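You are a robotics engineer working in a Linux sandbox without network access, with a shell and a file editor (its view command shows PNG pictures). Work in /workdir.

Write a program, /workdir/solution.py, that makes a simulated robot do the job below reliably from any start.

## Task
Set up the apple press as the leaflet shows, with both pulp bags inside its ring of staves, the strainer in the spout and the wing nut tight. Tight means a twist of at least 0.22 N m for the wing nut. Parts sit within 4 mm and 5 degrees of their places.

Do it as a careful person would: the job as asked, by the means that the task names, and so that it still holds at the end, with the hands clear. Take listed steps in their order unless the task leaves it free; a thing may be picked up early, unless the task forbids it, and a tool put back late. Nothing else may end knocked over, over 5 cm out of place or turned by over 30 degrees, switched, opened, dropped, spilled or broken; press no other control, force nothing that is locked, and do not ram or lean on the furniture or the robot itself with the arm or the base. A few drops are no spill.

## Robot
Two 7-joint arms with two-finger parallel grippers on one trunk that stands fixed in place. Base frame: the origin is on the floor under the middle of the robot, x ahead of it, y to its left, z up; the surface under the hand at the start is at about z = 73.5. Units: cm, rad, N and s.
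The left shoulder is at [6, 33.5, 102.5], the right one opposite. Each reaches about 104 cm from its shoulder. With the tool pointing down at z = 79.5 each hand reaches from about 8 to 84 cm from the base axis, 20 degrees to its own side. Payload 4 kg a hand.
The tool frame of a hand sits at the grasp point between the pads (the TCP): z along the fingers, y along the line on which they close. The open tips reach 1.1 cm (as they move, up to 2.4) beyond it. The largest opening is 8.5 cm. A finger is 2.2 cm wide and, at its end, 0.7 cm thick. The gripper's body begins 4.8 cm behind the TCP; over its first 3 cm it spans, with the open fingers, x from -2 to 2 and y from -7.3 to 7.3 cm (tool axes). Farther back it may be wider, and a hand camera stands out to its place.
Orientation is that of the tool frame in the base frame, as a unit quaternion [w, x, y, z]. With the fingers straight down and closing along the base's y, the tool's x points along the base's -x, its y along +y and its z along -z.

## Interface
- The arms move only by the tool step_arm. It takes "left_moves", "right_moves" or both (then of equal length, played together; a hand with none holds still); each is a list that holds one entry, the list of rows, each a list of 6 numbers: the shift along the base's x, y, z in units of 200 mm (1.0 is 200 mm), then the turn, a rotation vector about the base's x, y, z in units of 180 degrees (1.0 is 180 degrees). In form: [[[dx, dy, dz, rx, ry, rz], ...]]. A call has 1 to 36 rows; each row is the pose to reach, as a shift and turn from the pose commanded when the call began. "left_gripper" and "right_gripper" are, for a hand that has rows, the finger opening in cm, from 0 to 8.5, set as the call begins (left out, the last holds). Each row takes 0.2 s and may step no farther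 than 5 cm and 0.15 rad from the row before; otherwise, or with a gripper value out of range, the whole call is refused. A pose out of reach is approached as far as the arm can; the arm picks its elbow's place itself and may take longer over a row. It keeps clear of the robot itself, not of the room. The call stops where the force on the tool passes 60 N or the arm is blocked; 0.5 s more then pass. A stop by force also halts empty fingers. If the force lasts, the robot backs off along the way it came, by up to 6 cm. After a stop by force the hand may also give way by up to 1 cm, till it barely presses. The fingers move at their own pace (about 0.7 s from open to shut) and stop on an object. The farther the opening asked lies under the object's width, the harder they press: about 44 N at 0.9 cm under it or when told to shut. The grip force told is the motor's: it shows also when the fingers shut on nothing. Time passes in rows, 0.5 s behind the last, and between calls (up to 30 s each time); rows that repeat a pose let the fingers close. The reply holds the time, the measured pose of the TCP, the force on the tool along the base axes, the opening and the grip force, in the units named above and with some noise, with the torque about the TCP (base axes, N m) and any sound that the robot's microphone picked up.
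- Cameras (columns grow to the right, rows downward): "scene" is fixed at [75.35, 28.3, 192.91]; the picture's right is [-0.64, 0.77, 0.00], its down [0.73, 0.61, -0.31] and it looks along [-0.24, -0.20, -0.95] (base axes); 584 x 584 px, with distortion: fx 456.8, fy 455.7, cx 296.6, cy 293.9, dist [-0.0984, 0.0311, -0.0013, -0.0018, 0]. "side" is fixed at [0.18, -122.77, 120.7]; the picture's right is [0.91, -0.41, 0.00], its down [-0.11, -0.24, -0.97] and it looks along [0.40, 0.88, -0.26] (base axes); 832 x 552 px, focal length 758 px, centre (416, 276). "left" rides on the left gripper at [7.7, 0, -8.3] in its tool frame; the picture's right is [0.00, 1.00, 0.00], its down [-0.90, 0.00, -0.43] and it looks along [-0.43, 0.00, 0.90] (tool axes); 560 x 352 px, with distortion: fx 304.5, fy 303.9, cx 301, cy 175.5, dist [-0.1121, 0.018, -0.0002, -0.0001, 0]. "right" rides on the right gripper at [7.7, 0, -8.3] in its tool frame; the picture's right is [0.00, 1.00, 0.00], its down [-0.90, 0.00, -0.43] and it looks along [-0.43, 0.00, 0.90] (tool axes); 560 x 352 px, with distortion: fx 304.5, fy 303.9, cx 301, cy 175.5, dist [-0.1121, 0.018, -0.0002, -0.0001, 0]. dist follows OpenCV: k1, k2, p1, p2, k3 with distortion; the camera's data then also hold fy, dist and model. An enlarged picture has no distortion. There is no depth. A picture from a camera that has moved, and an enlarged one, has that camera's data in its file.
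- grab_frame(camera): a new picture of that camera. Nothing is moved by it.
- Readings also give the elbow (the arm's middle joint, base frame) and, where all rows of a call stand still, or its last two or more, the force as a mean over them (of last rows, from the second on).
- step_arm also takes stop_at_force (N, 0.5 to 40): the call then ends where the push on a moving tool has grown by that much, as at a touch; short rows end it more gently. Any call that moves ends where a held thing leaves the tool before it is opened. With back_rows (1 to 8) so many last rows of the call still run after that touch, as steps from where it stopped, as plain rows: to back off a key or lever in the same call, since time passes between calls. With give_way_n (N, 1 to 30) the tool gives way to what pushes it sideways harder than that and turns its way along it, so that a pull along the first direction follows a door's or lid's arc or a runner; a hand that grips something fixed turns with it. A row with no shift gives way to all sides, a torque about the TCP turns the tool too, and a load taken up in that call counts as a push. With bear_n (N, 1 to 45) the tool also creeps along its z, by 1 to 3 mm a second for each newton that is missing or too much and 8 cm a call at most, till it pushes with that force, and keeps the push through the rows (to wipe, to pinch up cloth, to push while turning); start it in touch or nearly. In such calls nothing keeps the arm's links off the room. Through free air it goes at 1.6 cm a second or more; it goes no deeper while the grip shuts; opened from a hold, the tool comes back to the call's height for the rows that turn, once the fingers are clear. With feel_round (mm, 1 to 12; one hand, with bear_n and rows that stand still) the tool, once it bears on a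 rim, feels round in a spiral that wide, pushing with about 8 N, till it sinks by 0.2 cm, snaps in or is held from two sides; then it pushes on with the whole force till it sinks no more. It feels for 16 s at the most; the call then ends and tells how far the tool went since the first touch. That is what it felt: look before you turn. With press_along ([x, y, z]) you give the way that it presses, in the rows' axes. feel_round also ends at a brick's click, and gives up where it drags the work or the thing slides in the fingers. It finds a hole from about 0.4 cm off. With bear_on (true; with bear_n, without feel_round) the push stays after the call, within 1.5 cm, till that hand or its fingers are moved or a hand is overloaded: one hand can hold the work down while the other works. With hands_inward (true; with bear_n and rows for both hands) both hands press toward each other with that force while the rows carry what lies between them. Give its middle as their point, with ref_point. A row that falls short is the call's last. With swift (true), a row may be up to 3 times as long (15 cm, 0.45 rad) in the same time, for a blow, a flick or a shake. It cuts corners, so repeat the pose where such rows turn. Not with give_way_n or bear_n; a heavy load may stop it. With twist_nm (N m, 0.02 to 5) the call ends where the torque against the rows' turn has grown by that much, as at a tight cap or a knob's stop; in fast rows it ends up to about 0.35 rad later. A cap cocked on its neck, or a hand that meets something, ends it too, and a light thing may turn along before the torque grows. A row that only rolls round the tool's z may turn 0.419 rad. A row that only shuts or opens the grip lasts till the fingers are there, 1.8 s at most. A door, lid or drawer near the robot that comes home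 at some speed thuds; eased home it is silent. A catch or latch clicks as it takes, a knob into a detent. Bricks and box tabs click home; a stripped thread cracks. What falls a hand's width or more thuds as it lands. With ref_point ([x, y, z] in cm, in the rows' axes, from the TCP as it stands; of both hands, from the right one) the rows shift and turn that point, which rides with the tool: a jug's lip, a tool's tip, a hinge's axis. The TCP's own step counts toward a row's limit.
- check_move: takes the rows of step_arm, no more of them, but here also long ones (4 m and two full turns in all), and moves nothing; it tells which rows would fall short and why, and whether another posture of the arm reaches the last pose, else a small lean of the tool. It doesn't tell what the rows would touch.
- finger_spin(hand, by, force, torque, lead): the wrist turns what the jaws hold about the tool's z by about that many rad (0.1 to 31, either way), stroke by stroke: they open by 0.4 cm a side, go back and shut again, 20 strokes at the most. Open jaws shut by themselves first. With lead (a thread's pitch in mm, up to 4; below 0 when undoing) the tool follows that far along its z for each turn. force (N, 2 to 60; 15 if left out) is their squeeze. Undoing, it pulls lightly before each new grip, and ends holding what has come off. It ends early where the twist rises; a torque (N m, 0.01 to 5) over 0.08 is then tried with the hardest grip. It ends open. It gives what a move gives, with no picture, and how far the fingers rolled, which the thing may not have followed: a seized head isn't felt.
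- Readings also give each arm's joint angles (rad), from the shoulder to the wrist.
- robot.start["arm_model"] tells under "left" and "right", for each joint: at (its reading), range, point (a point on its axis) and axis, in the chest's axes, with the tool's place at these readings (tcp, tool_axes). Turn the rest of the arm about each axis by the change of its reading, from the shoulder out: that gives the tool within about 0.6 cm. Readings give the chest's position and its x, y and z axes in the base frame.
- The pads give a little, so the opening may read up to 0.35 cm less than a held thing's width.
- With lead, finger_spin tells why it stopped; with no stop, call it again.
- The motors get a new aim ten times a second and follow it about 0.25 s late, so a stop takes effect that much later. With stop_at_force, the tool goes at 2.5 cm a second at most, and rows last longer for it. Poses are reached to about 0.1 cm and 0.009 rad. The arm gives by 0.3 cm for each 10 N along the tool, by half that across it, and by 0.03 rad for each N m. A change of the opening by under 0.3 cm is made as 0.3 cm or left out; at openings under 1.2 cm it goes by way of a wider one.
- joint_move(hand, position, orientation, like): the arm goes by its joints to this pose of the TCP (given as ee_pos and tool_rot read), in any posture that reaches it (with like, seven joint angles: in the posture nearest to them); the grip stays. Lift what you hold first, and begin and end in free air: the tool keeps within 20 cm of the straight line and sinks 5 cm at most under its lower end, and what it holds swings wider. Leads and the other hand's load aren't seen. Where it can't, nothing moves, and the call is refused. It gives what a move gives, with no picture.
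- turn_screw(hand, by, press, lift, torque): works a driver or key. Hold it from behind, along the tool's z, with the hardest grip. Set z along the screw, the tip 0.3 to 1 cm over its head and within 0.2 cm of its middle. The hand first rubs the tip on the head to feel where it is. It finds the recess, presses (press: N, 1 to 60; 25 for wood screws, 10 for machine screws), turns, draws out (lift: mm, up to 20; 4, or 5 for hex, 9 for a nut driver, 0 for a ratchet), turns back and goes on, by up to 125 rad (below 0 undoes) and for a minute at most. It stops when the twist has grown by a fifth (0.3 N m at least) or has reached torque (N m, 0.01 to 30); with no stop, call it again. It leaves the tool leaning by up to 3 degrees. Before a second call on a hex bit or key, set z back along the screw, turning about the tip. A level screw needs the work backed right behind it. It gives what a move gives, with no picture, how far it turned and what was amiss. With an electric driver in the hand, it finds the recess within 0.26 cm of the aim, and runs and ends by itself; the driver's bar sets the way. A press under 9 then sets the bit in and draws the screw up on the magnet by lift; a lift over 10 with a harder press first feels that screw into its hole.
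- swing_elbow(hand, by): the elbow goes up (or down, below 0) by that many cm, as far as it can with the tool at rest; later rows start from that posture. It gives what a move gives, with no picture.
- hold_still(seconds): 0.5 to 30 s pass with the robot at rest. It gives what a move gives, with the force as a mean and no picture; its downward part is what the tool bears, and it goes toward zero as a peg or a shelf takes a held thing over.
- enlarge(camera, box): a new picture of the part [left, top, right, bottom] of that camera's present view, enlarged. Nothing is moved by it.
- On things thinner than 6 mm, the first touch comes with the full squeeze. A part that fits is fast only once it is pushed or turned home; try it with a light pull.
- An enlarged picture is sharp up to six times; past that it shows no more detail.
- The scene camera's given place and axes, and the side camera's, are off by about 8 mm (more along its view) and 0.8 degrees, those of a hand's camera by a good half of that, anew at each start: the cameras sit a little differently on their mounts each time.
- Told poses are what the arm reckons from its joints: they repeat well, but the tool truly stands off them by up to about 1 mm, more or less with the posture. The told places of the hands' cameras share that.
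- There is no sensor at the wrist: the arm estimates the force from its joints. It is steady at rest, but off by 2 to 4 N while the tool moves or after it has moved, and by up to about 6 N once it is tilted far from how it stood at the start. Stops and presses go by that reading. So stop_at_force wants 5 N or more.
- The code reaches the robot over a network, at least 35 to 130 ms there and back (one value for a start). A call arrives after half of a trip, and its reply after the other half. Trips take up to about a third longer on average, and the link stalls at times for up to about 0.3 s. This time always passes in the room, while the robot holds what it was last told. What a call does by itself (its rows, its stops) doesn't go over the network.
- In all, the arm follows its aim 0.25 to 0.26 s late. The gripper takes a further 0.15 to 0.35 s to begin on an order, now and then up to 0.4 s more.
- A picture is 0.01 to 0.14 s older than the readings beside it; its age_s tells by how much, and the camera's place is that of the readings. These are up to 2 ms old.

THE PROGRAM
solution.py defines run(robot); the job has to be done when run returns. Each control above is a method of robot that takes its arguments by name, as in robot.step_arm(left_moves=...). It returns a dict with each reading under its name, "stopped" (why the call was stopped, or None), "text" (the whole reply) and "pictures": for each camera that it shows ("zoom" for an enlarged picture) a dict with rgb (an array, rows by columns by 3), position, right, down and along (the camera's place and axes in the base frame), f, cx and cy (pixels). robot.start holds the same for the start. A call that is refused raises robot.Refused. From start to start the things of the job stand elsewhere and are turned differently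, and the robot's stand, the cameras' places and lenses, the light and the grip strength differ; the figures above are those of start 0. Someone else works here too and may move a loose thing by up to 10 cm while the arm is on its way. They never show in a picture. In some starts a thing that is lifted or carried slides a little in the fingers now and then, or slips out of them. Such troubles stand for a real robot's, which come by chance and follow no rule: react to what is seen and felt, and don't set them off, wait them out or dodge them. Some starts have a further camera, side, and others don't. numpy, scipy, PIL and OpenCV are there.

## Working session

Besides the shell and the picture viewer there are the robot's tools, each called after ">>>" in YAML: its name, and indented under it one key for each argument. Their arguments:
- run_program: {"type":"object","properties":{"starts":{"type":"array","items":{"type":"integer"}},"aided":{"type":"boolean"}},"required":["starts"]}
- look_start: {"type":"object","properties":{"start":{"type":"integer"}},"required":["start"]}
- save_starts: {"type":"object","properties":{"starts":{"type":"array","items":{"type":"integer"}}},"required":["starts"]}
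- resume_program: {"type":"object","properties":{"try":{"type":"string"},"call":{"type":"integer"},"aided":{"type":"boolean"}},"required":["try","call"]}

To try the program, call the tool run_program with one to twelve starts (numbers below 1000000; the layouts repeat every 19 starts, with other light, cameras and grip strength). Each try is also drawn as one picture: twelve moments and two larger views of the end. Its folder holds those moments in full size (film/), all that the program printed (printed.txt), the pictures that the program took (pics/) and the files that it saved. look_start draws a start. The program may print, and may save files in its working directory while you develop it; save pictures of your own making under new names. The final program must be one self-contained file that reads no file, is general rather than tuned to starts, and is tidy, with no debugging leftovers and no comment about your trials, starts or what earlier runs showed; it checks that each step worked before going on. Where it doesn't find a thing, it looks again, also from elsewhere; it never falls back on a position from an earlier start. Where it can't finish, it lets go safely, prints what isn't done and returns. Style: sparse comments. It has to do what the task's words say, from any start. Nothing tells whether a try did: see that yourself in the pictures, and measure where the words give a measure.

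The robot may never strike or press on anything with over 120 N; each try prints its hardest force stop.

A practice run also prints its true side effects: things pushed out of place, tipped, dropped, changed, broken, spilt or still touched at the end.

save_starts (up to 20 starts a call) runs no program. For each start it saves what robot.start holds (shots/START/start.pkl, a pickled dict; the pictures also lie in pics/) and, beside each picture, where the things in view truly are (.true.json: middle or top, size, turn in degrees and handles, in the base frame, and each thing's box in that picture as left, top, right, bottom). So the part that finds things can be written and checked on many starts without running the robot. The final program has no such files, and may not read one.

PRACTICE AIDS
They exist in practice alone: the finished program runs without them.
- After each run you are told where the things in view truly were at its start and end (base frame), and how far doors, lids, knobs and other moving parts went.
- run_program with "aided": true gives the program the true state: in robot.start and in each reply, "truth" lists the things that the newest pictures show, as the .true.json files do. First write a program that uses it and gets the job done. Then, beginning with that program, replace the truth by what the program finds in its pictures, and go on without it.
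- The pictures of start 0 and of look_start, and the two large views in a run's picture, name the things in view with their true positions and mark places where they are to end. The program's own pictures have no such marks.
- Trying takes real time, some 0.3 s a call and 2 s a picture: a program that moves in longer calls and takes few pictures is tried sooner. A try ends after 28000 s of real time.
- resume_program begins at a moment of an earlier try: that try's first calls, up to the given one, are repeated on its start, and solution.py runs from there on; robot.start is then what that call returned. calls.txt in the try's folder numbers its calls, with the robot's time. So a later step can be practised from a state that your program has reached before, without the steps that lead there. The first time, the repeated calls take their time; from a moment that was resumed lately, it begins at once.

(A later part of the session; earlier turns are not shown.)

>>> run_program:
  starts: [20,42,22,25]

```text
start 20: the program ran to its end; ended at 1266 s after 541 calls; force stops 0; side effects: none; picture: runs/021_start20/film.png
truly, at the start (base frame, cm): apple press pan middle [55.6, 8.3, 83.4], turned -89.0 degrees; beech stave middle [49.2, 37.0, 79.6], turned -10.0 degrees; beech stave middle [54.5, 36.1, 79.6], turned -10.0 degrees; beech stave middle [59.8, 35.2, 79.6], turned -10.0 degrees; beech stave middle [48.3, 31.9, 79.6], turned -10.0 degrees; beech stave middle [53.6, 31.0, 79.6], turned -10.0 degrees; beech stave middle [59.0, 30.1, 79.6], turned -10.0 degrees; beech stave middle [46.8, -8.7, 79.6], turned -5.0 degrees; beech stave middle [52.2, -9.2, 79.6], turned -5.0 degrees; beech stave middle [57.5, -9.6, 79.6], turned -5.0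 degrees; beech stave middle [46.4, -13.9, 79.6], turned -5.0 degrees; beech stave middle [51.7, -14.3, 79.6], turned -5.0 degrees; beech stave middle [57.1, -14.8, 79.6], turned -5.0 degrees; apple pulp bag middle [74.3, 44.7, 76.5], turned 99.0 degrees; apple pulp bag middle [77.5, 31.7, 76.5], turned 54.0 degrees; spout strainer middle [37.0, 34.1, 75.8], turned -78.0 degrees
truly, at the end (base frame, cm): apple press pan middle [55.6, 8.3, 83.4], turned -89.0 degrees; beech stave middle [55.4, 2.5, 84.0], turned -14.0 degrees; beech stave middle [58.5, 2.6, 84.0], turned -164.0 degrees; beech stave middle [62.6, 6.8, 84.0], turned -104.0 degrees; beech stave middle [58.3, 14.1, 84.0], turned -14.0 degrees; beech stave middle [61.0, 12.6, 84.0], turned -44.0 degrees; beech stave middle [62.6, 10.0, 84.0], turned -74.0 degrees; beech stave middle [52.6, 12.5, 84.0], turned 45.0 degrees; beech stave middle [55.2, 14.1, 84.0], turned -164.0 degrees; beech stave middle [61.1, 4.2, 84.0], turned 46.0 degrees; beech stave middle [51.0, 9.8, 84.0], turned 76.0 degrees; beech stave middle [51.1, 6.7, 84.0], turned 106.0 degrees; beech stave middle [52.6, 4.0, 84.0], turned -44.0 degrees; apple pulp bag middle [56.8, 5.4, 81.5], turned -93.0 degrees; apple pulp bag middle [56.8, 11.3, 81.5], turned 89.0 degrees; spout strainer middle [44.9, 8.2, 80.4], turned 91.0 degrees
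[88] Trouble: the pulp bag has been moved
[540] done

start 42: the program ran to its end; ended at 304 s after 122 calls; force stops 0; side effects: none; picture: runs/021_start42/film.png
truly, at the start (base frame, cm): apple press pan middle [50.0, 12.5, 83.4], turned -91.0 degrees; beech stave middle [52.6, 37.2, 79.6], turned 21.0 degrees; beech stave middle [57.7, 39.1, 79.6], turned 21.0 degrees; beech stave middle [62.7, 41.0, 79.6], turned 21.0 degrees; beech stave middle [54.5, 32.3, 79.6], turned 21.0 degrees; beech stave middle [59.5, 34.2, 79.6], turned 21.0 degrees; beech stave middle [64.6, 36.1, 79.6], turned 21.0 degrees; beech stave middle [51.1, -2.8, 79.6], turned -1.0 degrees; beech stave middle [56.5, -2.8, 79.6], turned -1.0 degrees; beech stave middle [61.9, -2.9, 79.6], turned -1.0 degrees; beech stave middle [51.0, -8.0, 79.6], turned -1.0 degrees; beech stave middle [56.4, -8.0, 79.6], turned -1.0 degrees; beech stave middle [61.8, -8.1, 79.6], turned -1.0 degrees; apple pulp bag middle [35.8, 51.4, 76.5], turned 0.0 degrees; apple pulp bag middle [41.0, 63.9, 76.5], turned 38.0 degrees; spout strainer middle [42.7, 34.4, 75.8], turned -100.0 degrees
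truly, at the end (base frame, cm): apple press pan middle [50.0, 12.5, 83.4], turned -91.0 degrees; beech stave middle [52.6, 37.2, 79.6], turned 21.0 degrees; beech stave middle [57.7, 39.1, 79.6], turned 21.0 degrees; beech stave middle [62.7, 41.0, 79.6], turned 21.0 degrees; beech stave middle [54.5, 32.3, 79.6], turned 21.0 degrees; beech stave middle [59.5, 34.2, 79.6], turned 21.0 degrees; beech stave middle [64.6, 36.1, 79.6], turned 21.0 degrees; beech stave middle [51.1, -2.8, 79.6], turned -1.0 degrees; beech stave middle [56.5, -2.8, 79.6], turned -1.0 degrees; beech stave middle [61.9, -2.9, 79.6], turned -1.0 degrees; beech stave middle [51.0, -8.0, 79.6], turned -1.0 degrees; beech stave middle [56.4, -8.0, 79.6], turned -1.0 degrees; beech stave middle [61.8, -8.1, 79.6], turned -1.0 degrees; apple pulp bag middle [51.3, 15.4, 81.5], turned 85.0 degrees; apple pulp bag middle [51.3, 9.5, 81.5], turned -90.0 degrees; spout strainer middle [39.2, 12.6, 80.4], turned 89.0 degrees
[119] Stopped: there is no way to bring the pulp bag to its place
[121] ['1 x pulp bag not in place', '12 x stave not in place', '1 x hoop not in place', '1 x plate not in place', '1

start 22: the program ran to its end; ended at 428 s after 176 calls; force stops 0; side effects: none; picture: runs/021_start22/film.png
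truly, at the start (base frame, cm): apple press pan middle [55.5, 10.6, 83.4], turned -94.0 degrees; beech stave middle [53.9, 32.7, 79.6], turned 12.0 degrees; beech stave middle [59.2, 33.9, 79.6], turned 12.0 degrees; beech stave middle [64.5, 35.0, 79.6], turned 12.0 degrees; beech stave middle [55.0, 27.6, 79.6], turned 12.0 degrees; beech stave middle [60.3, 28.8, 79.6], turned 12.0 degrees; beech stave middle [65.6, 30.0, 79.6], turned 12.0 degrees; beech stave middle [54.3, -6.6, 79.6], turned 7.0 degrees; beech stave middle [59.6, -6.0, 79.6], turned 7.0 degrees; beech stave middle [65.0, -5.3, 79.6], turned 7.0 degrees; beech stave middle [54.9, -11.8, 79.6], turned 7.0 degrees; beech stave middle [60.3, -11.1, 79.6], turned 7.0 degrees; beech stave middle [65.6, -10.5, 79.6], turned 7.0 degrees; apple pulp bag middle [65.9, 44.7, 76.5], turned 102.0 degrees; apple pulp bag middle [54.3, 46.6, 76.5], turned -47.0 degrees; spout strainer middle [43.1, 36.0, 75.8], turned -128.0 degrees
truly, at the end (base frame, cm): apple press pan middle [55.5, 10.6, 83.4], turned -94.0 degrees; beech stave middle [53.9, 32.7, 79.6], turned 12.0 degrees; beech stave middle [59.2, 33.9, 79.6], turned 12.0 degrees; beech stave middle [64.5, 35.0, 79.6], turned 12.0 degrees; beech stave middle [55.0, 27.6, 79.6], turned 12.0 degrees; beech stave middle [60.3, 28.8, 79.6], turned 12.0 degrees; beech stave middle [65.6, 30.0, 79.6], turned 12.0 degrees; beech stave middle [54.3, -6.6, 79.6], turned 7.0 degrees; beech stave middle [59.6, -6.0, 79.6], turned 7.0 degrees; beech stave middle [65.0, -5.3, 79.6], turned 7.0 degrees; beech stave middle [54.9, -11.8, 79.6], turned 7.0 degrees; beech stave middle [60.3, -11.1, 79.6], turned 7.0 degrees; beech stave middle [65.6, -10.5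, 79.6], turned 7.0 degrees; apple pulp bag middle [65.9, 44.7, 76.5], turned 102.0 degrees; apple pulp bag middle [54.3, 46.6, 76.5], turned -47.0 degrees; spout strainer middle [43.1, 36.0, 75.8], turned -128.0 degrees
[174] Stopped: the rack is not to be found
[175] ['1 x strainer not in place', '2 x pulp bag not in place', '12 x stave not in place', '1 x hoop not in place',

start 25: the program ran to its end; ended at 2836 s after 1055 calls; force stops 0; side effects: bp pulp2 is still touched; picture: runs/021_start25/film.png
truly, at the start (base frame, cm): apple press pan middle [52.3, 3.2, 83.4], turned -83.0 degrees; beech stave middle [55.6, 26.5, 79.6], turned -11.0 degrees; beech stave middle [60.9, 25.5, 79.6], turned -11.0 degrees; beech stave middle [66.2, 24.5, 79.6], turned -11.0 degrees; beech stave middle [54.7, 21.4, 79.6], turned -11.0 degrees; beech stave middle [60.0, 20.4, 79.6], turned -11.0 degrees; beech stave middle [65.3, 19.4, 79.6], turned -11.0 degrees; beech stave middle [50.0, -16.8, 79.6], turned 7.0 degrees; beech stave middle [55.3, -16.1, 79.6], turned 7.0 degrees; beech stave middle [60.7, -15.4, 79.6], turned 7.0 degrees; beech stave middle [50.7, -22.0, 79.6], turned 7.0 degrees; beech stave middle [56.0, -21.3, 79.6], turned 7.0 degrees; beech stave middle [61.4, -20.6, 79.6], turned 7.0 degrees; apple pulp bag middle [28.4, 5.1, 76.5], turned 126.0 degrees; apple pulp bag middle [34.7, 40.2, 76.5], turned 25.0 degrees; spout strainer middle [36.5, 29.6, 75.8], turned -97.0 degrees
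truly, at the end (base frame, cm): apple press pan middle [52.3, 3.2, 83.4], turned -83.0 degrees; beech stave middle [55.6, 26.5, 79.6], turned -11.0 degrees; beech stave middle [60.9, 25.5, 79.6], turned -11.0 degrees; beech stave middle [66.2, 24.5, 79.6], turned -11.0 degrees; beech stave middle [54.7, 21.4, 79.6], turned -11.0 degrees; beech stave middle [60.0, 20.4, 79.6], turned -11.0 degrees; beech stave middle [65.3, 19.4, 79.6], turned -11.0 degrees; beech stave middle [50.0, -16.8, 79.6], turned 7.0 degrees; beech stave middle [55.3, -16.1, 79.6], turned 7.0 degrees; beech stave middle [60.7, -15.4, 79.6], turned 7.0 degrees; beech stave middle [50.7, -22.0, 79.6], turned 7.0 degrees; beech stave middle [56.0, -21.3, 79.6], turned 7.0 degrees; beech stave middle [61.4, -20.6, 79.6], turned 7.0 degrees; apple pulp bag middle [54.2, 0.5, 81.5], turned -80.0 degrees; apple pulp bag middle [38.3, 13.8, 80.5], turned 106.0 degrees; spout strainer middle [41.6, 1.8, 80.4], turned 97.0 degrees
[109] Trouble: the pulp bag slipped out of the fingers
[147] Trouble: the pulp bag did not stay in its place
[185] Trouble: the pulp bag did not stay in its place
[222] Trouble: the pulp bag did not stay in its place
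[261] Trouble: the pulp bag did not stay in its place
[300] Trouble: the pulp bag did not stay in its place
[339] Trouble: the pulp bag did not stay in its place
[376] Trouble: the pulp bag did not stay in its place
[413] Trouble: the pulp bag did not stay in its place
[454] Trouble: the pulp bag did not stay in its place
[510] Trouble: the pulp bag did not stay in its place
[1054] Stopped: too much has gone wrong
[1054] ['1 x pulp bag not in place', '12 x stave not in place', '1 x hoop not in place', '1 x plate not in place', '1
```

```bash
cd /workdir && ls && wc -l src/*.py && cat build.sh && cat src/00_head.py src/10_arm.py src/20_parts.py
```

```text
build.sh
pics
runs
shots
solution.py
src
src_v1
src_v2
start0
w
  138 src/00_head.py
  150 src/10_arm.py
  257 src/20_parts.py
  279 src/30_vision.py
  127 src/35_hunt.py
  113 src/40_motion.py
  132 src/45_grasps.py
  172 src/50_scene.py
  310 src/60_job.py
 1678 total
#!/bin/bash
# build.sh            -> final solution;  build.sh w/x.py -> debug build with that driver
cd /workdir
if [ -z "$1" ]; then cat src/*.py > solution.py; else cat src/*.py w/dbg.py "$1" > solution.py; fi
python -c "import ast;ast.parse(open('/workdir/solution.py').read())"
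"""Sets up the apple press: strainer, bags, staves, hoop, plate, block, washer, wing nut."""
import collections
import contextlib
import functools
import itertools

import cv2
import numpy as np
from scipy.spatial import ConvexHull
from scipy.spatial.transform import Rotation

PI = np.pi
rad = np.radians
inv = np.linalg.inv
UP = np.array([0.0, 0.0, 1.0])
TABLE = 73.5


class Trouble(Exception):
    """A step did not work out; the job may try it again."""


class Hopeless(Exception):
    """The job cannot be finished."""


class Astray(Trouble):
    """A thing is not where it was taken to be."""

    def __init__(self, thing, how):
        super().__init__("the %s %s" % (thing.shape.name, how))
        self.thing = thing


# ---------------------------------------------------------------- geometry (cm, rad; poses are 4 x 4)

def rot_z(a):
    c, s = np.cos(a), np.sin(a)
    return np.array([[c, -s, 0], [s, c, 0], [0, 0, 1.0]])


def rot_y(a):
    c, s = np.cos(a), np.sin(a)
    return np.array([[c, 0, s], [0, 1.0, 0], [-s, 0, c]])


def rot_v(v):
    return cv2.Rodrigues(np.array(v, float))[0]


def log_r(R):
    return Rotation.from_matrix(R).as_rotvec()


def wrap(a, period=2 * PI):
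    return (a + period / 2) % period - period / 2


def norm(v):
    return float(np.linalg.norm(v))


def unit(v):
    return v / norm(v)


def pose(p=(0, 0, 0), R=np.eye(3)):
    T = np.eye(4)
    T[:3, :3], T[:3, 3] = R, p
    return T


def flat(x=0.0, y=0.0, z=0.0, yaw=0.0):
    return pose((x, y, z), rot_z(yaw))


def pos(T):
    return T[:3, 3]


def yaw_of(T):
    return np.arctan2(T[1, 0], T[0, 0])


def tilt_of(T):
    return np.arccos(np.clip(T[2, 2], -1, 1))


def apply(T, points):
    return np.asarray(points, float) @ T[:3, :3].T + T[:3, 3]


def shifted(T, shift):
    return pose(pos(T) + shift, T[:3, :3])


def raised(T, height):
    return shifted(T, height * UP)


def turned(T, turn, point):
    """T turned by a rotation vector about a point."""
    R = rot_v(turn)
    return pose(point + R @ (pos(T) - point), R @ T[:3, :3])


def twisted(T, twist, point):
    return shifted(turned(T, twist[3:], point), twist[:3])


def difference(A, B):
    """Shift and rotation vector that lead from A to B."""
    return pos(B) - pos(A), log_r(B[:3, :3] @ A[:3, :3].T)


def blend(A, B, t):
    shift, turn = difference(A, B)
    return pose(pos(A) + t * shift, rot_v(t * turn) @ A[:3, :3])


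def between(stations, step, turn_step):
    """Poses in short steps from the first station through the others."""
    poses = []
    for A, B in zip(stations, stations[1:]):
        shift, turn = difference(A, B)
        n = int(max(norm(shift) / step, norm(turn) / turn_step)) + 1
        poses += [blend(A, B, k / n) for k in range(1, n + 1)]
    return poses


def grid(centre, half, step):
    half = np.broadcast_to(half, 2)
    return np.array(list(itertools.product(*[c + np.arange(-h, h + 1e-6, step) for c, h in zip(centre[:2], half)])))


def hand_rot(yaw, pitch=0.0):
    """Fingers down, camera behind the heading yaw; pitch swings the fingers under the camera."""
    return rot_z(yaw) @ rot_y(pitch) @ np.diag([-1.0, 1.0, -1.0])


# ---------------------------------------------------------------- arms

CAMERA_PITCH = np.arcsin(0.43)
MOUNT = pose((7.7, 0.0, -8.3), rot_y(-CAMERA_PITCH) @ rot_z(PI / 2))
WIDE = 8.5


def reach(gap):
    """How far the finger tips stand beyond the TCP at this opening."""
    return 2.42 - 5.7 * (1 - np.sqrt(1 - ((gap / 2 - 0.6) / 5.7) ** 2))


def floats(values):
    return [float(v) for v in values]


class Arm:
    def __init__(self, robot, side):
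        self.robot, self.side = robot, side
        self.sign = 1.0 if side == "left" else -1.0
        self.mirror = np.diag([1.0, self.sign, 1.0])
        model = robot.start["arm_model"][side]
        points = np.array(model["point"])
        self.shoulder = points[1] + robot.start["chest position"]
        self.upper, self.fore = norm(points[3] - points[1]), norm(points[5] - points[3])
        self.hand = norm(points[5] - model["tcp"])
        self.low, self.high = np.array(model["range"]).T
        self.lens = robot.start["pictures"][side]
        self.cam_error, self.calibrated = np.eye(4), False
        self.held, self.held_gap = None, 0.0
        self.read(robot.start)

    def read(self, reply, aim=None):
        s = self.side
        w, x, y, z = reply[s + "_tool_rot"]
        self.T = pose(reply[s + "_ee_pos"], Rotation.from_quat([x, y, z, w]).as_matrix())
        self.q = np.array(reply[s + "_joint angles"], float)
        self.torque = np.array(reply[s + "_torque"], float)
        self.gap = float(np.clip(reply[s + "_finger_gap"], 0, WIDE))
        self.stopped = reply["stopped"]
        self.aim = aim if aim is not None and not self.stopped and norm(pos(aim) - pos(self.T)) < 0.3 else self.T
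        if self.held and self.gap < self.held_gap - min(0.8, 0.6 * self.held_gap):
            raise Astray(self.let_go(), "slipped out of the fingers")

    def let_go(self):
        thing, self.held = self.held, None
        thing.put(thing.T)
        return thing

    def expect(self, T):
        if norm(pos(T) - pos(self.T)) > 1.5:
            raise Trouble("the %s arm was held up" % self.side)

    def forward(self, q):
        R = rot_z(-q[0]) @ rot_y(q[1])
        p = self.upper * R[:, 2]
        R = R @ rot_z(q[2]) @ rot_y(q[3])
        p = p + self.fore * R[:, 2]
        R = R @ rot_z(q[4]) @ rot_y(q[5]) @ rot_z(q[6] + PI)
        M = self.mirror
        return pose(self.shoulder + M @ (p + self.hand * R[:, 2]), M @ R @ M)

    def solve(self, T):
        """Joint angles with the elbow up and a cost that grows near the limits, or (None, inf)."""
        M, R = self.mirror, T[:3, :3]
        w = M @ (pos(T) - self.hand * R[:, 2] - self.shoulder)
        d, a, b = norm(w), self.upper, self.fore
        if not 26.0 < d < a + b - 0.5:
            return None, np.inf
        u = w / d
        up = unit(UP - u[2] * u)
        aside = np.cross(up, u)
        along = (a * a - b * b + d * d) / (2 * d)
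        best = None, np.inf
        for swivel in (0.3, 0.0, 0.6, -0.3, 0.9):
            e = along * u + np.sqrt(a * a - along ** 2) * (np.cos(swivel) * up + np.sin(swivel) * aside)
            q1, q2 = -np.arctan2(e[1], e[0]), np.arccos(e[2] / a)
            F = rot_z(-q1) @ rot_y(q2)
            f = F.T @ (w - e) / b
            q3, q4 = np.arctan2(f[1], f[0]), np.arccos(min(f[2], 1))
            W = (F @ rot_z(q3) @ rot_y(q4)).T @ M @ R @ M
            q5, q6 = np.arctan2(W[1, 2], W[0, 2]), np.arccos(min(W[2, 2], 1))
            q = np.array([q1, q2, q3, q4, q5, q6, wrap(np.arctan2(W[2, 1], -W[2, 0]) - PI)])
            room = np.minimum(q - self.low, self.high - q)
            if room.min() < 0.1:
                continue
            tight = np.maximum(0, 1 - np.append(room, (q2, q6, 0.8 * (q4 - 0.15))) / 0.45)
            cost = 3 * (tight ** 2).sum() + 0.5 * (swivel - 0.3) ** 2 + 0.3 * max(0, abs(q5) - 1.2) ** 2
            if cost < best[1]:
                best = q, cost
            if cost < 0.05:
                break
        return best

    def arc(self, A, q0, B, q1):
        """The poses that the hand passes when the joints turn evenly."""
        errors = pos(A) - pos(self.forward(q0)), pos(B) - pos(self.forward(q1))
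        for t in np.linspace(0, 1, int(abs(q1 - q0).max() / 0.09 + norm(pos(B) - pos(A)) / 5) + 2):
            yield shifted(self.forward(q0 + t * (q1 - q0)), (1 - t) * errors[0] + t * errors[1])

    def swing(self, T, q):
        x, y, z, w = Rotation.from_matrix(T[:3, :3]).as_quat()
        try:
            self.read(self.robot.joint_move(hand=self.side, position=floats(pos(T)), orientation=floats((w, x, y, z)),
                                            like=floats(q)), T)
        except self.robot.Refused:
            self.move(*list(self.arc(self.T, self.q, T, q))[1:-1], T, step=4)

    def play(self, poses, grip=None, **options):
        """One call through these TCP poses."""
        steps = [difference(self.aim, T) for T in poses]
        options[self.side + "_moves"] = [[floats(np.r_[shift / 20, turn / PI]) for shift, turn in steps]]
        if grip is not None:
            options[self.side + "_gripper"] = float(np.clip(grip, 0, WIDE))
        self.read(self.robot.step_arm(**options), poses[-1])

    def move(self, *stations, step=2.5, **options):
        """Straight lines through these poses."""
        poses = between([self.aim, *stations], step, 0.1)
        while poses:
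            self.play(poses[:35] + poses[:35][-1:], **options)
            poses = [] if self.stopped else poses[35:]

    def settle(self, T, tolerance=0.06):
        for _ in range(3):
            shift, turn = difference(self.T, T)
            if norm(shift * [1, 1, 0.5]) < tolerance and norm(turn) < 0.007:
                return
            self.aim = blend(self.aim, self.T, 0.4)
            self.move(T)

    def jaws(self, opening):
        if abs(opening - self.gap) > 0.2:
            self.play([self.aim] * 2, grip=opening)

    def view(self, points=None):
        """A picture of the hand's camera, enlarged round the given points."""
        if points is None:
            picture = self.robot.grab_frame(camera=self.side)["pictures"][self.side]
        else:
            size = np.array(self.lens["rgb"].shape[1::-1], float)
            q = apply(inv(self.T @ MOUNT @ self.cam_error), points)
            uv = np.clip(q[:, :2] / np.maximum(q[:, 2:], 1) * self.lens["f"] + [self.lens["cx"], self.lens["cy"]], 0, size)
            half = size / 2 * np.clip(((np.ptp(uv, axis=0) + 8) / size).max(), 0.2, 1)
            middle = np.clip((uv.min(0) + uv.max(0)) / 2, half, size - half)
            picture = self.robot.enlarge(camera=self.side, box=floats(np.r_[middle - half, middle + half]))["pictures"]["zoom"]
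        return View(picture, pos(self.T), self.gap, self.cam_error, 0.15 if self.calibrated else 0.6)


# ---------------------------------------------------------------- shapes of the parts

def disc(r, n=48):
    a = np.arange(n) * 2 * PI / n
    return r * np.c_[np.cos(a), np.sin(a)]


def oblong(hx, hy, x=0.0, y=0.0):
    return np.array([[-hx, -hy], [hx, -hy], [hx, hy], [-hx, hy]]) + [x, y]


def stack(*layers):
    """Corners of a convex solid from (outline, height) layers."""
    return np.vstack([np.c_[xy, np.full(len(xy), z)] for xy, z in layers])


def prism(xy, z0, z1):
    return stack((xy, z0), (xy, z1))


def drum(r, z0, z1, bevel):
    return stack((disc(r - bevel), z0), (disc(r), z0 + bevel), (disc(r), z1 - bevel), (disc(r - bevel), z1))


def bar(hx, hy, height, bevel):
    end, side = oblong(hx - bevel, hy - bevel), oblong(hx, hy)
    return stack((end, 0), (side, bevel), (side, height - bevel), (end, height))


def along(points, spacing, closed=True, measure=None):
    """Evenly spaced points on a polyline, with its direction there."""
    points = np.asarray(points, float)
    measure = points if measure is None else measure
    if closed:
        points, measure = np.vstack([points, points[:1]]), np.vstack([measure, measure[:1]])
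    s = np.r_[0, np.cumsum(np.linalg.norm(np.diff(measure, axis=0), axis=1))]
    n = int(np.clip(s[-1] / spacing, 2, 400))
    at = (np.arange(n) + 0.5) * s[-1] / n
    i = np.searchsorted(s, at) - 1
    d = points[i + 1] - points[i]
    return points[i] + d * ((at - s[i]) / (s[i + 1] - s[i]))[:, None], d / np.linalg.norm(d, axis=1)[:, None]


def crease(xy, z, spacing, shade=0, closed=True):
    """An edge seen from above: point, direction and shade (1: brighter on its left, -1: darker)."""
    P, D = along(np.c_[xy, np.full(len(xy), z)], spacing, closed)
    return np.c_[P, D, np.full(len(P), shade)]


def border(xy, z0, z1, spacing, closed=True):
    """An upright wall round the left of a polyline: point, outward normal, foot and top."""
    P, D = along(xy, spacing, closed)
    return np.c_[P, D[:, 1], -D[:, 0], np.tile([z0, z1], (len(P), 1))]


def turn_creases(E, a):
    return np.c_[E[:, :3] @ rot_z(a).T, E[:, 3:6] @ rot_z(a).T, E[:, 6]]


def box(hx, hy, z0, z1, x=0.0, y=0.0):
    return [0, x, y, hx, hy, z0, z1]


def ring(r0, r1, z0, z1, x=0.0, y=0.0):
    return [1, x, y, r0 or -r1, r1, z0, z1]


def skin(block):
    kind, x, y, a, b, z0, z1 = block
    xy = disc(b, 4 * int(np.clip(1.5 * b, 2, 12))) if kind else np.vstack([oblong(a, b), along(oblong(a, b), 1.5)[0]])
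    return stack(*[(xy + [x, y], z) for z in np.linspace(z0, z1, int((z1 - z0) / 2) + 2)])


def spins(period):
    return [flat(yaw=a) for a in np.arange(0, 2 * PI - 0.01, period or rad(15))]


class Posture:
    """How a thing rests on the table: the borders and some inner points that show from above."""

    def __init__(self, borders, core=(), period=2 * PI, local=np.eye(4)):
        self.borders, self.core, self.period, self.local = np.vstack(borders), np.array(core, float), period, local


class Shape:
    """bulk is the room taken; solids (by their outlines) and creases give the edges to fit."""

    def __init__(self, name, bulk, solids=(), creases=(), posture=None, colour="warm", period=2 * PI, reversible=False):
        self.name, self.solids, self.posture, self.colour = name, list(solids), posture, colour
        self.period, self.reversible = period, reversible
        self.bulk = np.array(bulk, float)
        self.creases = np.vstack(creases) if creases else np.zeros((0, 7))
        self.cloud = np.vstack([skin(b) for b in self.bulk])
        self.low, self.high = self.cloud.min(0), self.cloud.max(0)
        self.middle = (self.low + self.high) / 2
        self.radius = np.linalg.norm(self.cloud - self.middle, axis=1).max()
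        self.flip = pose(self.high[2] * UP, np.diag([1.0, -1.0, -1.0]))

    def distance(self, P):
        """Signed distance of points in the shape's frame from its bulk."""
        kind, x, y, a, b, z0, z1 = self.bulk.T
        x, y, z = P[..., :1] - x, P[..., 1:2] - y, P[..., 2:]
        r = np.hypot(x, y)
        d = np.array([np.where(kind, a - r, abs(x) - a), np.where(kind, r - b, abs(y) - b), np.maximum(z0 - z, z - z1)])
        return (np.sqrt((np.maximum(d, 0) ** 2).sum(0)) + np.minimum(d.max(0), 0)).min(-1)

    def likes(self, T):
        """The poses in which the shape looks the same as at T."""
        return [P @ S for P in (T, T @ self.flip)[:1 + self.reversible] for S in spins(self.period)]

    def head_up(self, T):
        return T @ self.flip if self.reversible and T[2, 2] < 0 else T

    def foot(self, T):
        """The height of the lowest point over the table."""
        return apply(T, self.cloud)[:, 2].min() - TABLE


class Thing:
    """A shape at a pose; it moves along with its holder, in which it may fill a place."""

    def __init__(self, shape, local, holder=None, place=None):
        self.shape, self.local, self.holder, self.place = shape, local, holder, place

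    @property
    def T(self):
        return self.holder.T @ self.local if self.holder else self.local

    @property
    def middle(self):
        return apply(self.T, self.shape.middle)

    def put(self, T, holder=None, place=None):
        self.local, self.holder, self.place = inv(holder.T) @ T if holder else T, holder, place

    def move(self, T):
        self.put(T, self.holder, self.place)

    def surround(self, margin):
        return np.vstack([apply(self.T, self.shape.cloud) + [x, y, 0] for x, y in disc(margin, 4)])


def clearance(shape, T, things, enough):
    """The least distance between a shape and these things, if that is less than enough."""
    least = enough
    for thing in things:
        other, M = thing.shape, inv(T) @ thing.T
        if least < -1 or shape.distance(apply(M, other.middle)) > other.radius + least:
            continue
        for A, B, N in ((shape, other, M), (other, shape, inv(M))):
            P = apply(N, B.cloud)
            P = P[(abs(P - A.middle) < A.high - A.middle + least).all(1)]
            if len(P):
                least = min(least, A.distance(P).min())
    return least


@functools.lru_cache(None)
def hand_shape(gap):
    """Fingers, knuckles, body, wrist and camera in the tool frame."""
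    tip, g = reach(gap), gap / 2
    parts = [(1.1, g, g + 0.7, tip - 0.65, tip), (1.1, g, g + 1.33, tip - 4, tip - 0.65),
             (1.3, g, g + 3.1, tip - 5, tip - 4), (1.4, min(g, 1.2), g + 3.7, tip - 5.8, tip - 5),
             (1.4, min(g, 1.2), g + 4.3, -4.8, tip - 5.8)]
    fingers = [box(hx, (y1 - y0) / 2, z0, z1, 0, side * (y0 + y1) / 2) for hx, y0, y1, z0, z1 in parts for side in (1, -1)]
    return Shape("hand", fingers + [box(2.0, 5.8 + gap / 5.7, -7.8, -4.8), ring(0, 4.4, -24, -7.8), ring(0, 6.5, -36, -24),
                                    box(0.9, 1.8, -12, -7.8, -4.6), box(3.5, 1.8, -13.5, -7.4, 6.8), box(2.2, 4.8, -16.3, -13.5, 5.6)])


FLOOR, SOCKET_TOP, SPINDLE_TOP, RING_R, SLOT_X, BAG_X = 5.0, 7.2, 19.7, 6.0, 12.0, 2.8
SOCKET_ANGLES = rad(15 + 30 * np.arange(12))


def pan_creases():
    socket = np.vstack([crease(oblong(0.886, 1.385, RING_R), SOCKET_TOP, 0.55, 1),
                        crease(oblong(0.722, 1.221, RING_R), SOCKET_TOP, 0.55, -1)])
    out = [turn_creases(socket, a) for a in SOCKET_ANGLES]
    out += [crease(disc(10.6, 180)[6:-5], 6.88, 0.6, 0, False), crease(disc(10.09, 180)[6:-5], 6.88, 0.6, -1, False)]
    for s in (1, -1):
        out.append(crease([(10.7, 1.73 * s), (13.4, 1.73 * s)], 6.84, 0.25, 0, False))
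        out += [crease([(x, 0.93 * s), (x, 1.33 * s)], 6.88, 0.1, -shade * s, False)
                for x, shade in ((11.5, 1), (11.7, -1), (12.3, 1), (12.5, -1))]
    return out


def bag_outline(r, x):
    a = np.linspace(-1, 1, 25) * np.arccos(x / r)
    return r * np.c_[np.cos(a), np.sin(a)] - [BAG_X, 0]


def leaflet_border():
    rise = np.arange(1.0, 12, 1.5)
    sides = [np.c_[0.6 * rise, 21 * s + 0 * rise, 0 * rise, s + 0 * rise, rise, rise] for s in (1, -1)]
    return sides + [border([(0, 21), (0, -21)], 0.2, 0.2, 1.5, False)]


WING = np.array([(1.3, 0.47), (3.7, 1.13), (3.95, 1.39), (3.95, 2.77), (3.76, 3.12), (3.36, 3.3), (2.42, 3.3), (1.3, 2.07)])
LUG = np.array([(7.3, -0.68), (8.64, -0.68), (8.64, 0.68), (7.3, 0.68)])
BAG_LAYERS = [(4.35, 1.07, 0), (4.78, 0.77, 0.88), (4.88, 0.8, 2.2)]
RACK_HOLES = list(itertools.product((-5.4, 0, 5.4), (-2.6, 2.6)))
LYING = rot_v((-PI / 2, 0, 0))

PAN = Shape("pan", [ring(0, 10.4, 4.3, FLOOR), ring(10.1, 10.6, FLOOR, 6.9), ring(5.1, 7.0, FLOOR, SOCKET_TOP),
                    box(1.7, 1.73, 4.5, 6.85, SLOT_X), ring(0, 0.6, FLOOR, SPINDLE_TOP), box(5.0, 0.6, FLOOR, 5.7)]
            + [ring(0, 1.3, 0, 4.3, x, y) for x, y in disc(-10, 3)], [], pan_creases(),
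            Posture([border(disc(10.5)[2:-1], 4.8, 6.9, 2.2, False),
                     border([(11.2, -1.73), (13.6, -1.73), (13.6, 1.73), (11.2, 1.73)], 4.8, 6.9, 0.8, False)], disc(9.8, 5)),
            "red")
SPINDLE = Shape("spindle", [ring(0, 0.6, 17, SPINDLE_TOP)], [drum(0.6, 17, SPINDLE_TOP, 0.09)],
                [crease(disc(0.51), SPINDLE_TOP, 0.08)], period=0)
RACK = Shape("rack", [box(7.8, 5.0, 0, 2.4)], [prism(oblong(7.8, 5.0), 0, 2.4)],
             [crease(oblong(1.18, 0.68, x, y), 2.4, 0.35, -1) for x, y in RACK_HOLES],
             Posture([border(oblong(7.8, 5.0), 0, 2.4, 1.2)], disc(3, 5), PI), period=PI)
TRAY = Shape("tray", [box(5.0, 2.25, 0, 1.55)], [prism(oblong(5.0, 2.25), 0, 1.55)], [crease(oblong(1.37, 0.2, 2.5), 1.55, 0.15, -1)],
             Posture([border(oblong(5.0, 2.2), 0, 1.55, 0.8)], [(0, 1.2), (0, -1.2)], PI), period=PI)
JUG = Shape("jug", [ring(0, 7.5, 0, 28)], [], [], Posture([border(disc(5.6), 0, 12, 1.2)], disc(3, 5), 0), period=0)
LEAFLET = Shape("leaflet", [box(9 - 1.2 * k, 21.5, 0, 4 * k + 3, 8.5 + 1.2 * k) for k in range(7)], [], [],
                Posture(leaflet_border(), [(1, y) for y in (-20, -7, 7, 20)]), "paper")
STRAINER = Shape("strainer", [box(1.3, 0.15, 0, 3.8)], [bar(1.3, 0.155, 3.8, 0.045)], [crease(oblong(1.255, 0.11), 3.8, 0.08)],
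                 period=PI)
BAG = Shape("pulp bag", [box(0.9, 4.5, 0, 6, -1.1), box(1.6, 3.4, 0, 6, -0.4), box(2.0, 1.8, 0, 6)],
            [stack(*[(bag_outline(r, x), h) for r, x, z in BAG_LAYERS for h in (z, 6 - z)])], [],
            Posture([border(bag_outline(4.75, 0.85), 0.5, 5.4, 0.7)], [(0, 0), (-0.8, 2), (-0.8, -2)]), reversible=True)
STAVE = Shape("stave", [box(1.1, 0.6, 0, 11)], [bar(1.1, 0.6, 11, 0.2)], [crease(oblong(0.9, 0.4), 11, 0.12)],
              period=PI, reversible=True)
LUGS = Shape("lugs", [box(0.8, 0.7, 0, 2.0, s * 7.85) for s in (1, -1)], [], [crease(s * LUG, 1.85, 0.1, 0, False) for s in (1, -1)])
HOOP = Shape("hoop", [ring(5.9, 7.15, 0, 1.9), *LUGS.bulk], [prism(s * LUG, 0.1, 1.93) for s in (1, -1)],
             [crease(disc(7.08, 120), 1.86, 0.4), crease(disc(5.89, 120), 1.86, 0.4)],
             Posture([border(disc(7.15), 0, 1.9, 2.0), border(disc(5.9)[::-1], 1.9, 0.3, 2.0)], period=0), "dark", PI)
PLATE = Shape("plate", [ring(0, 4.9, 0, 1.4), ring(0, 1.6, 0, 3.4)], [drum(4.9, 0, 1.4, 0.2), drum(1.6, 1.3, 3.4, 0.05)],
              [crease(disc(0.655), 3.4, 0.12, -1)], Posture([border(disc(4.9), 0, 1.3, 1.0)], disc(3, 5), 0), period=0)
BLOCK = Shape("block", [ring(0, 2.4, 0, 3.6)], [drum(2.4, 0, 3.6, 0.2)], [],
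              Posture([border(disc(2.4), 0.1, 3.5, 0.6)], disc(1.6, 5), 0), period=0, reversible=True)
WASHER = Shape("washer", [ring(0, 1.6, 0, 0.4)], [drum(1.61, 0, 0.4, 0.05)],
               [crease(disc(0.735), 0.4, 0.08), crease(disc(1.56), 0.4, 0.15)], period=0, reversible=True)
NUT = Shape("wing nut", [ring(0, 1.39, 0, 2.13), box(3.98, 0.35, 0.8, 3.3)],
            [drum(1.39, 0, 2.13, 0.11)] + [np.array([(s * x, y, z) for x, z in WING for y in (-0.35, 0.35)]) for s in (1, -1)],
            [crease(disc(0.8), 2.13, 0.15)],
            Posture([border(np.vstack([[(1.3, 0)], WING, WING[::-1] * [-1, 1], [(-1.3, 0)]]) - [0, 1.5], 1.2, 1.7, 0.55)],
                    [(0, -0.5), (2.8, 0.6), (-2.8, 0.6)], local=pose((0, -1.5, 1.4), LYING)), "red", PI)

# A place's depth is the way from first touch to home; a part may be let go at the heights in slack.
Place = collections.namedtuple("Place", "shape local depth push landmark slack", defaults=(13, None, (0,)))
ANYWHERE = Place(None, None, 1.4, 7)
PLACES = {
    PAN: [Place(STRAINER, flat(SLOT_X, 0, FLOOR, PI / 2), 1.9, 10, PAN, (0, 0.8)),
          *[Place(BAG, flat(0, s * (BAG_X + 0.05), FLOOR, s * PI / 2), 2.2, 13, PAN) for s in (1, -1)],
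          *[Place(STAVE, flat(yaw=a) @ flat(RING_R, 0, FLOOR, PI / 2), 2.2, 13, PAN) for a in SOCKET_ANGLES],
          Place(HOOP, flat(z=14.4, yaw=PI / 2), 1.6),
          Place(PLATE, flat(z=11.0), 8.7),
          Place(BLOCK, flat(z=14.4), 5.3),
          Place(WASHER, flat(z=18.0), 1.7, 8, SPINDLE, (0.45,)),
          Place(NUT, flat(z=19.38), 0.5, 7, SPINDLE)],
    RACK: [Place(STAVE, flat(x, y, 0.6), 1.8, 10, RACK) for x, y in RACK_HOLES],
    TRAY: [Place(STRAINER, flat(2.5, 0, 0.4), 1.15, 8, TRAY), Place(WASHER, flat(-2.5, 0, 2.4), 0.8, 8, TRAY)],
}
```

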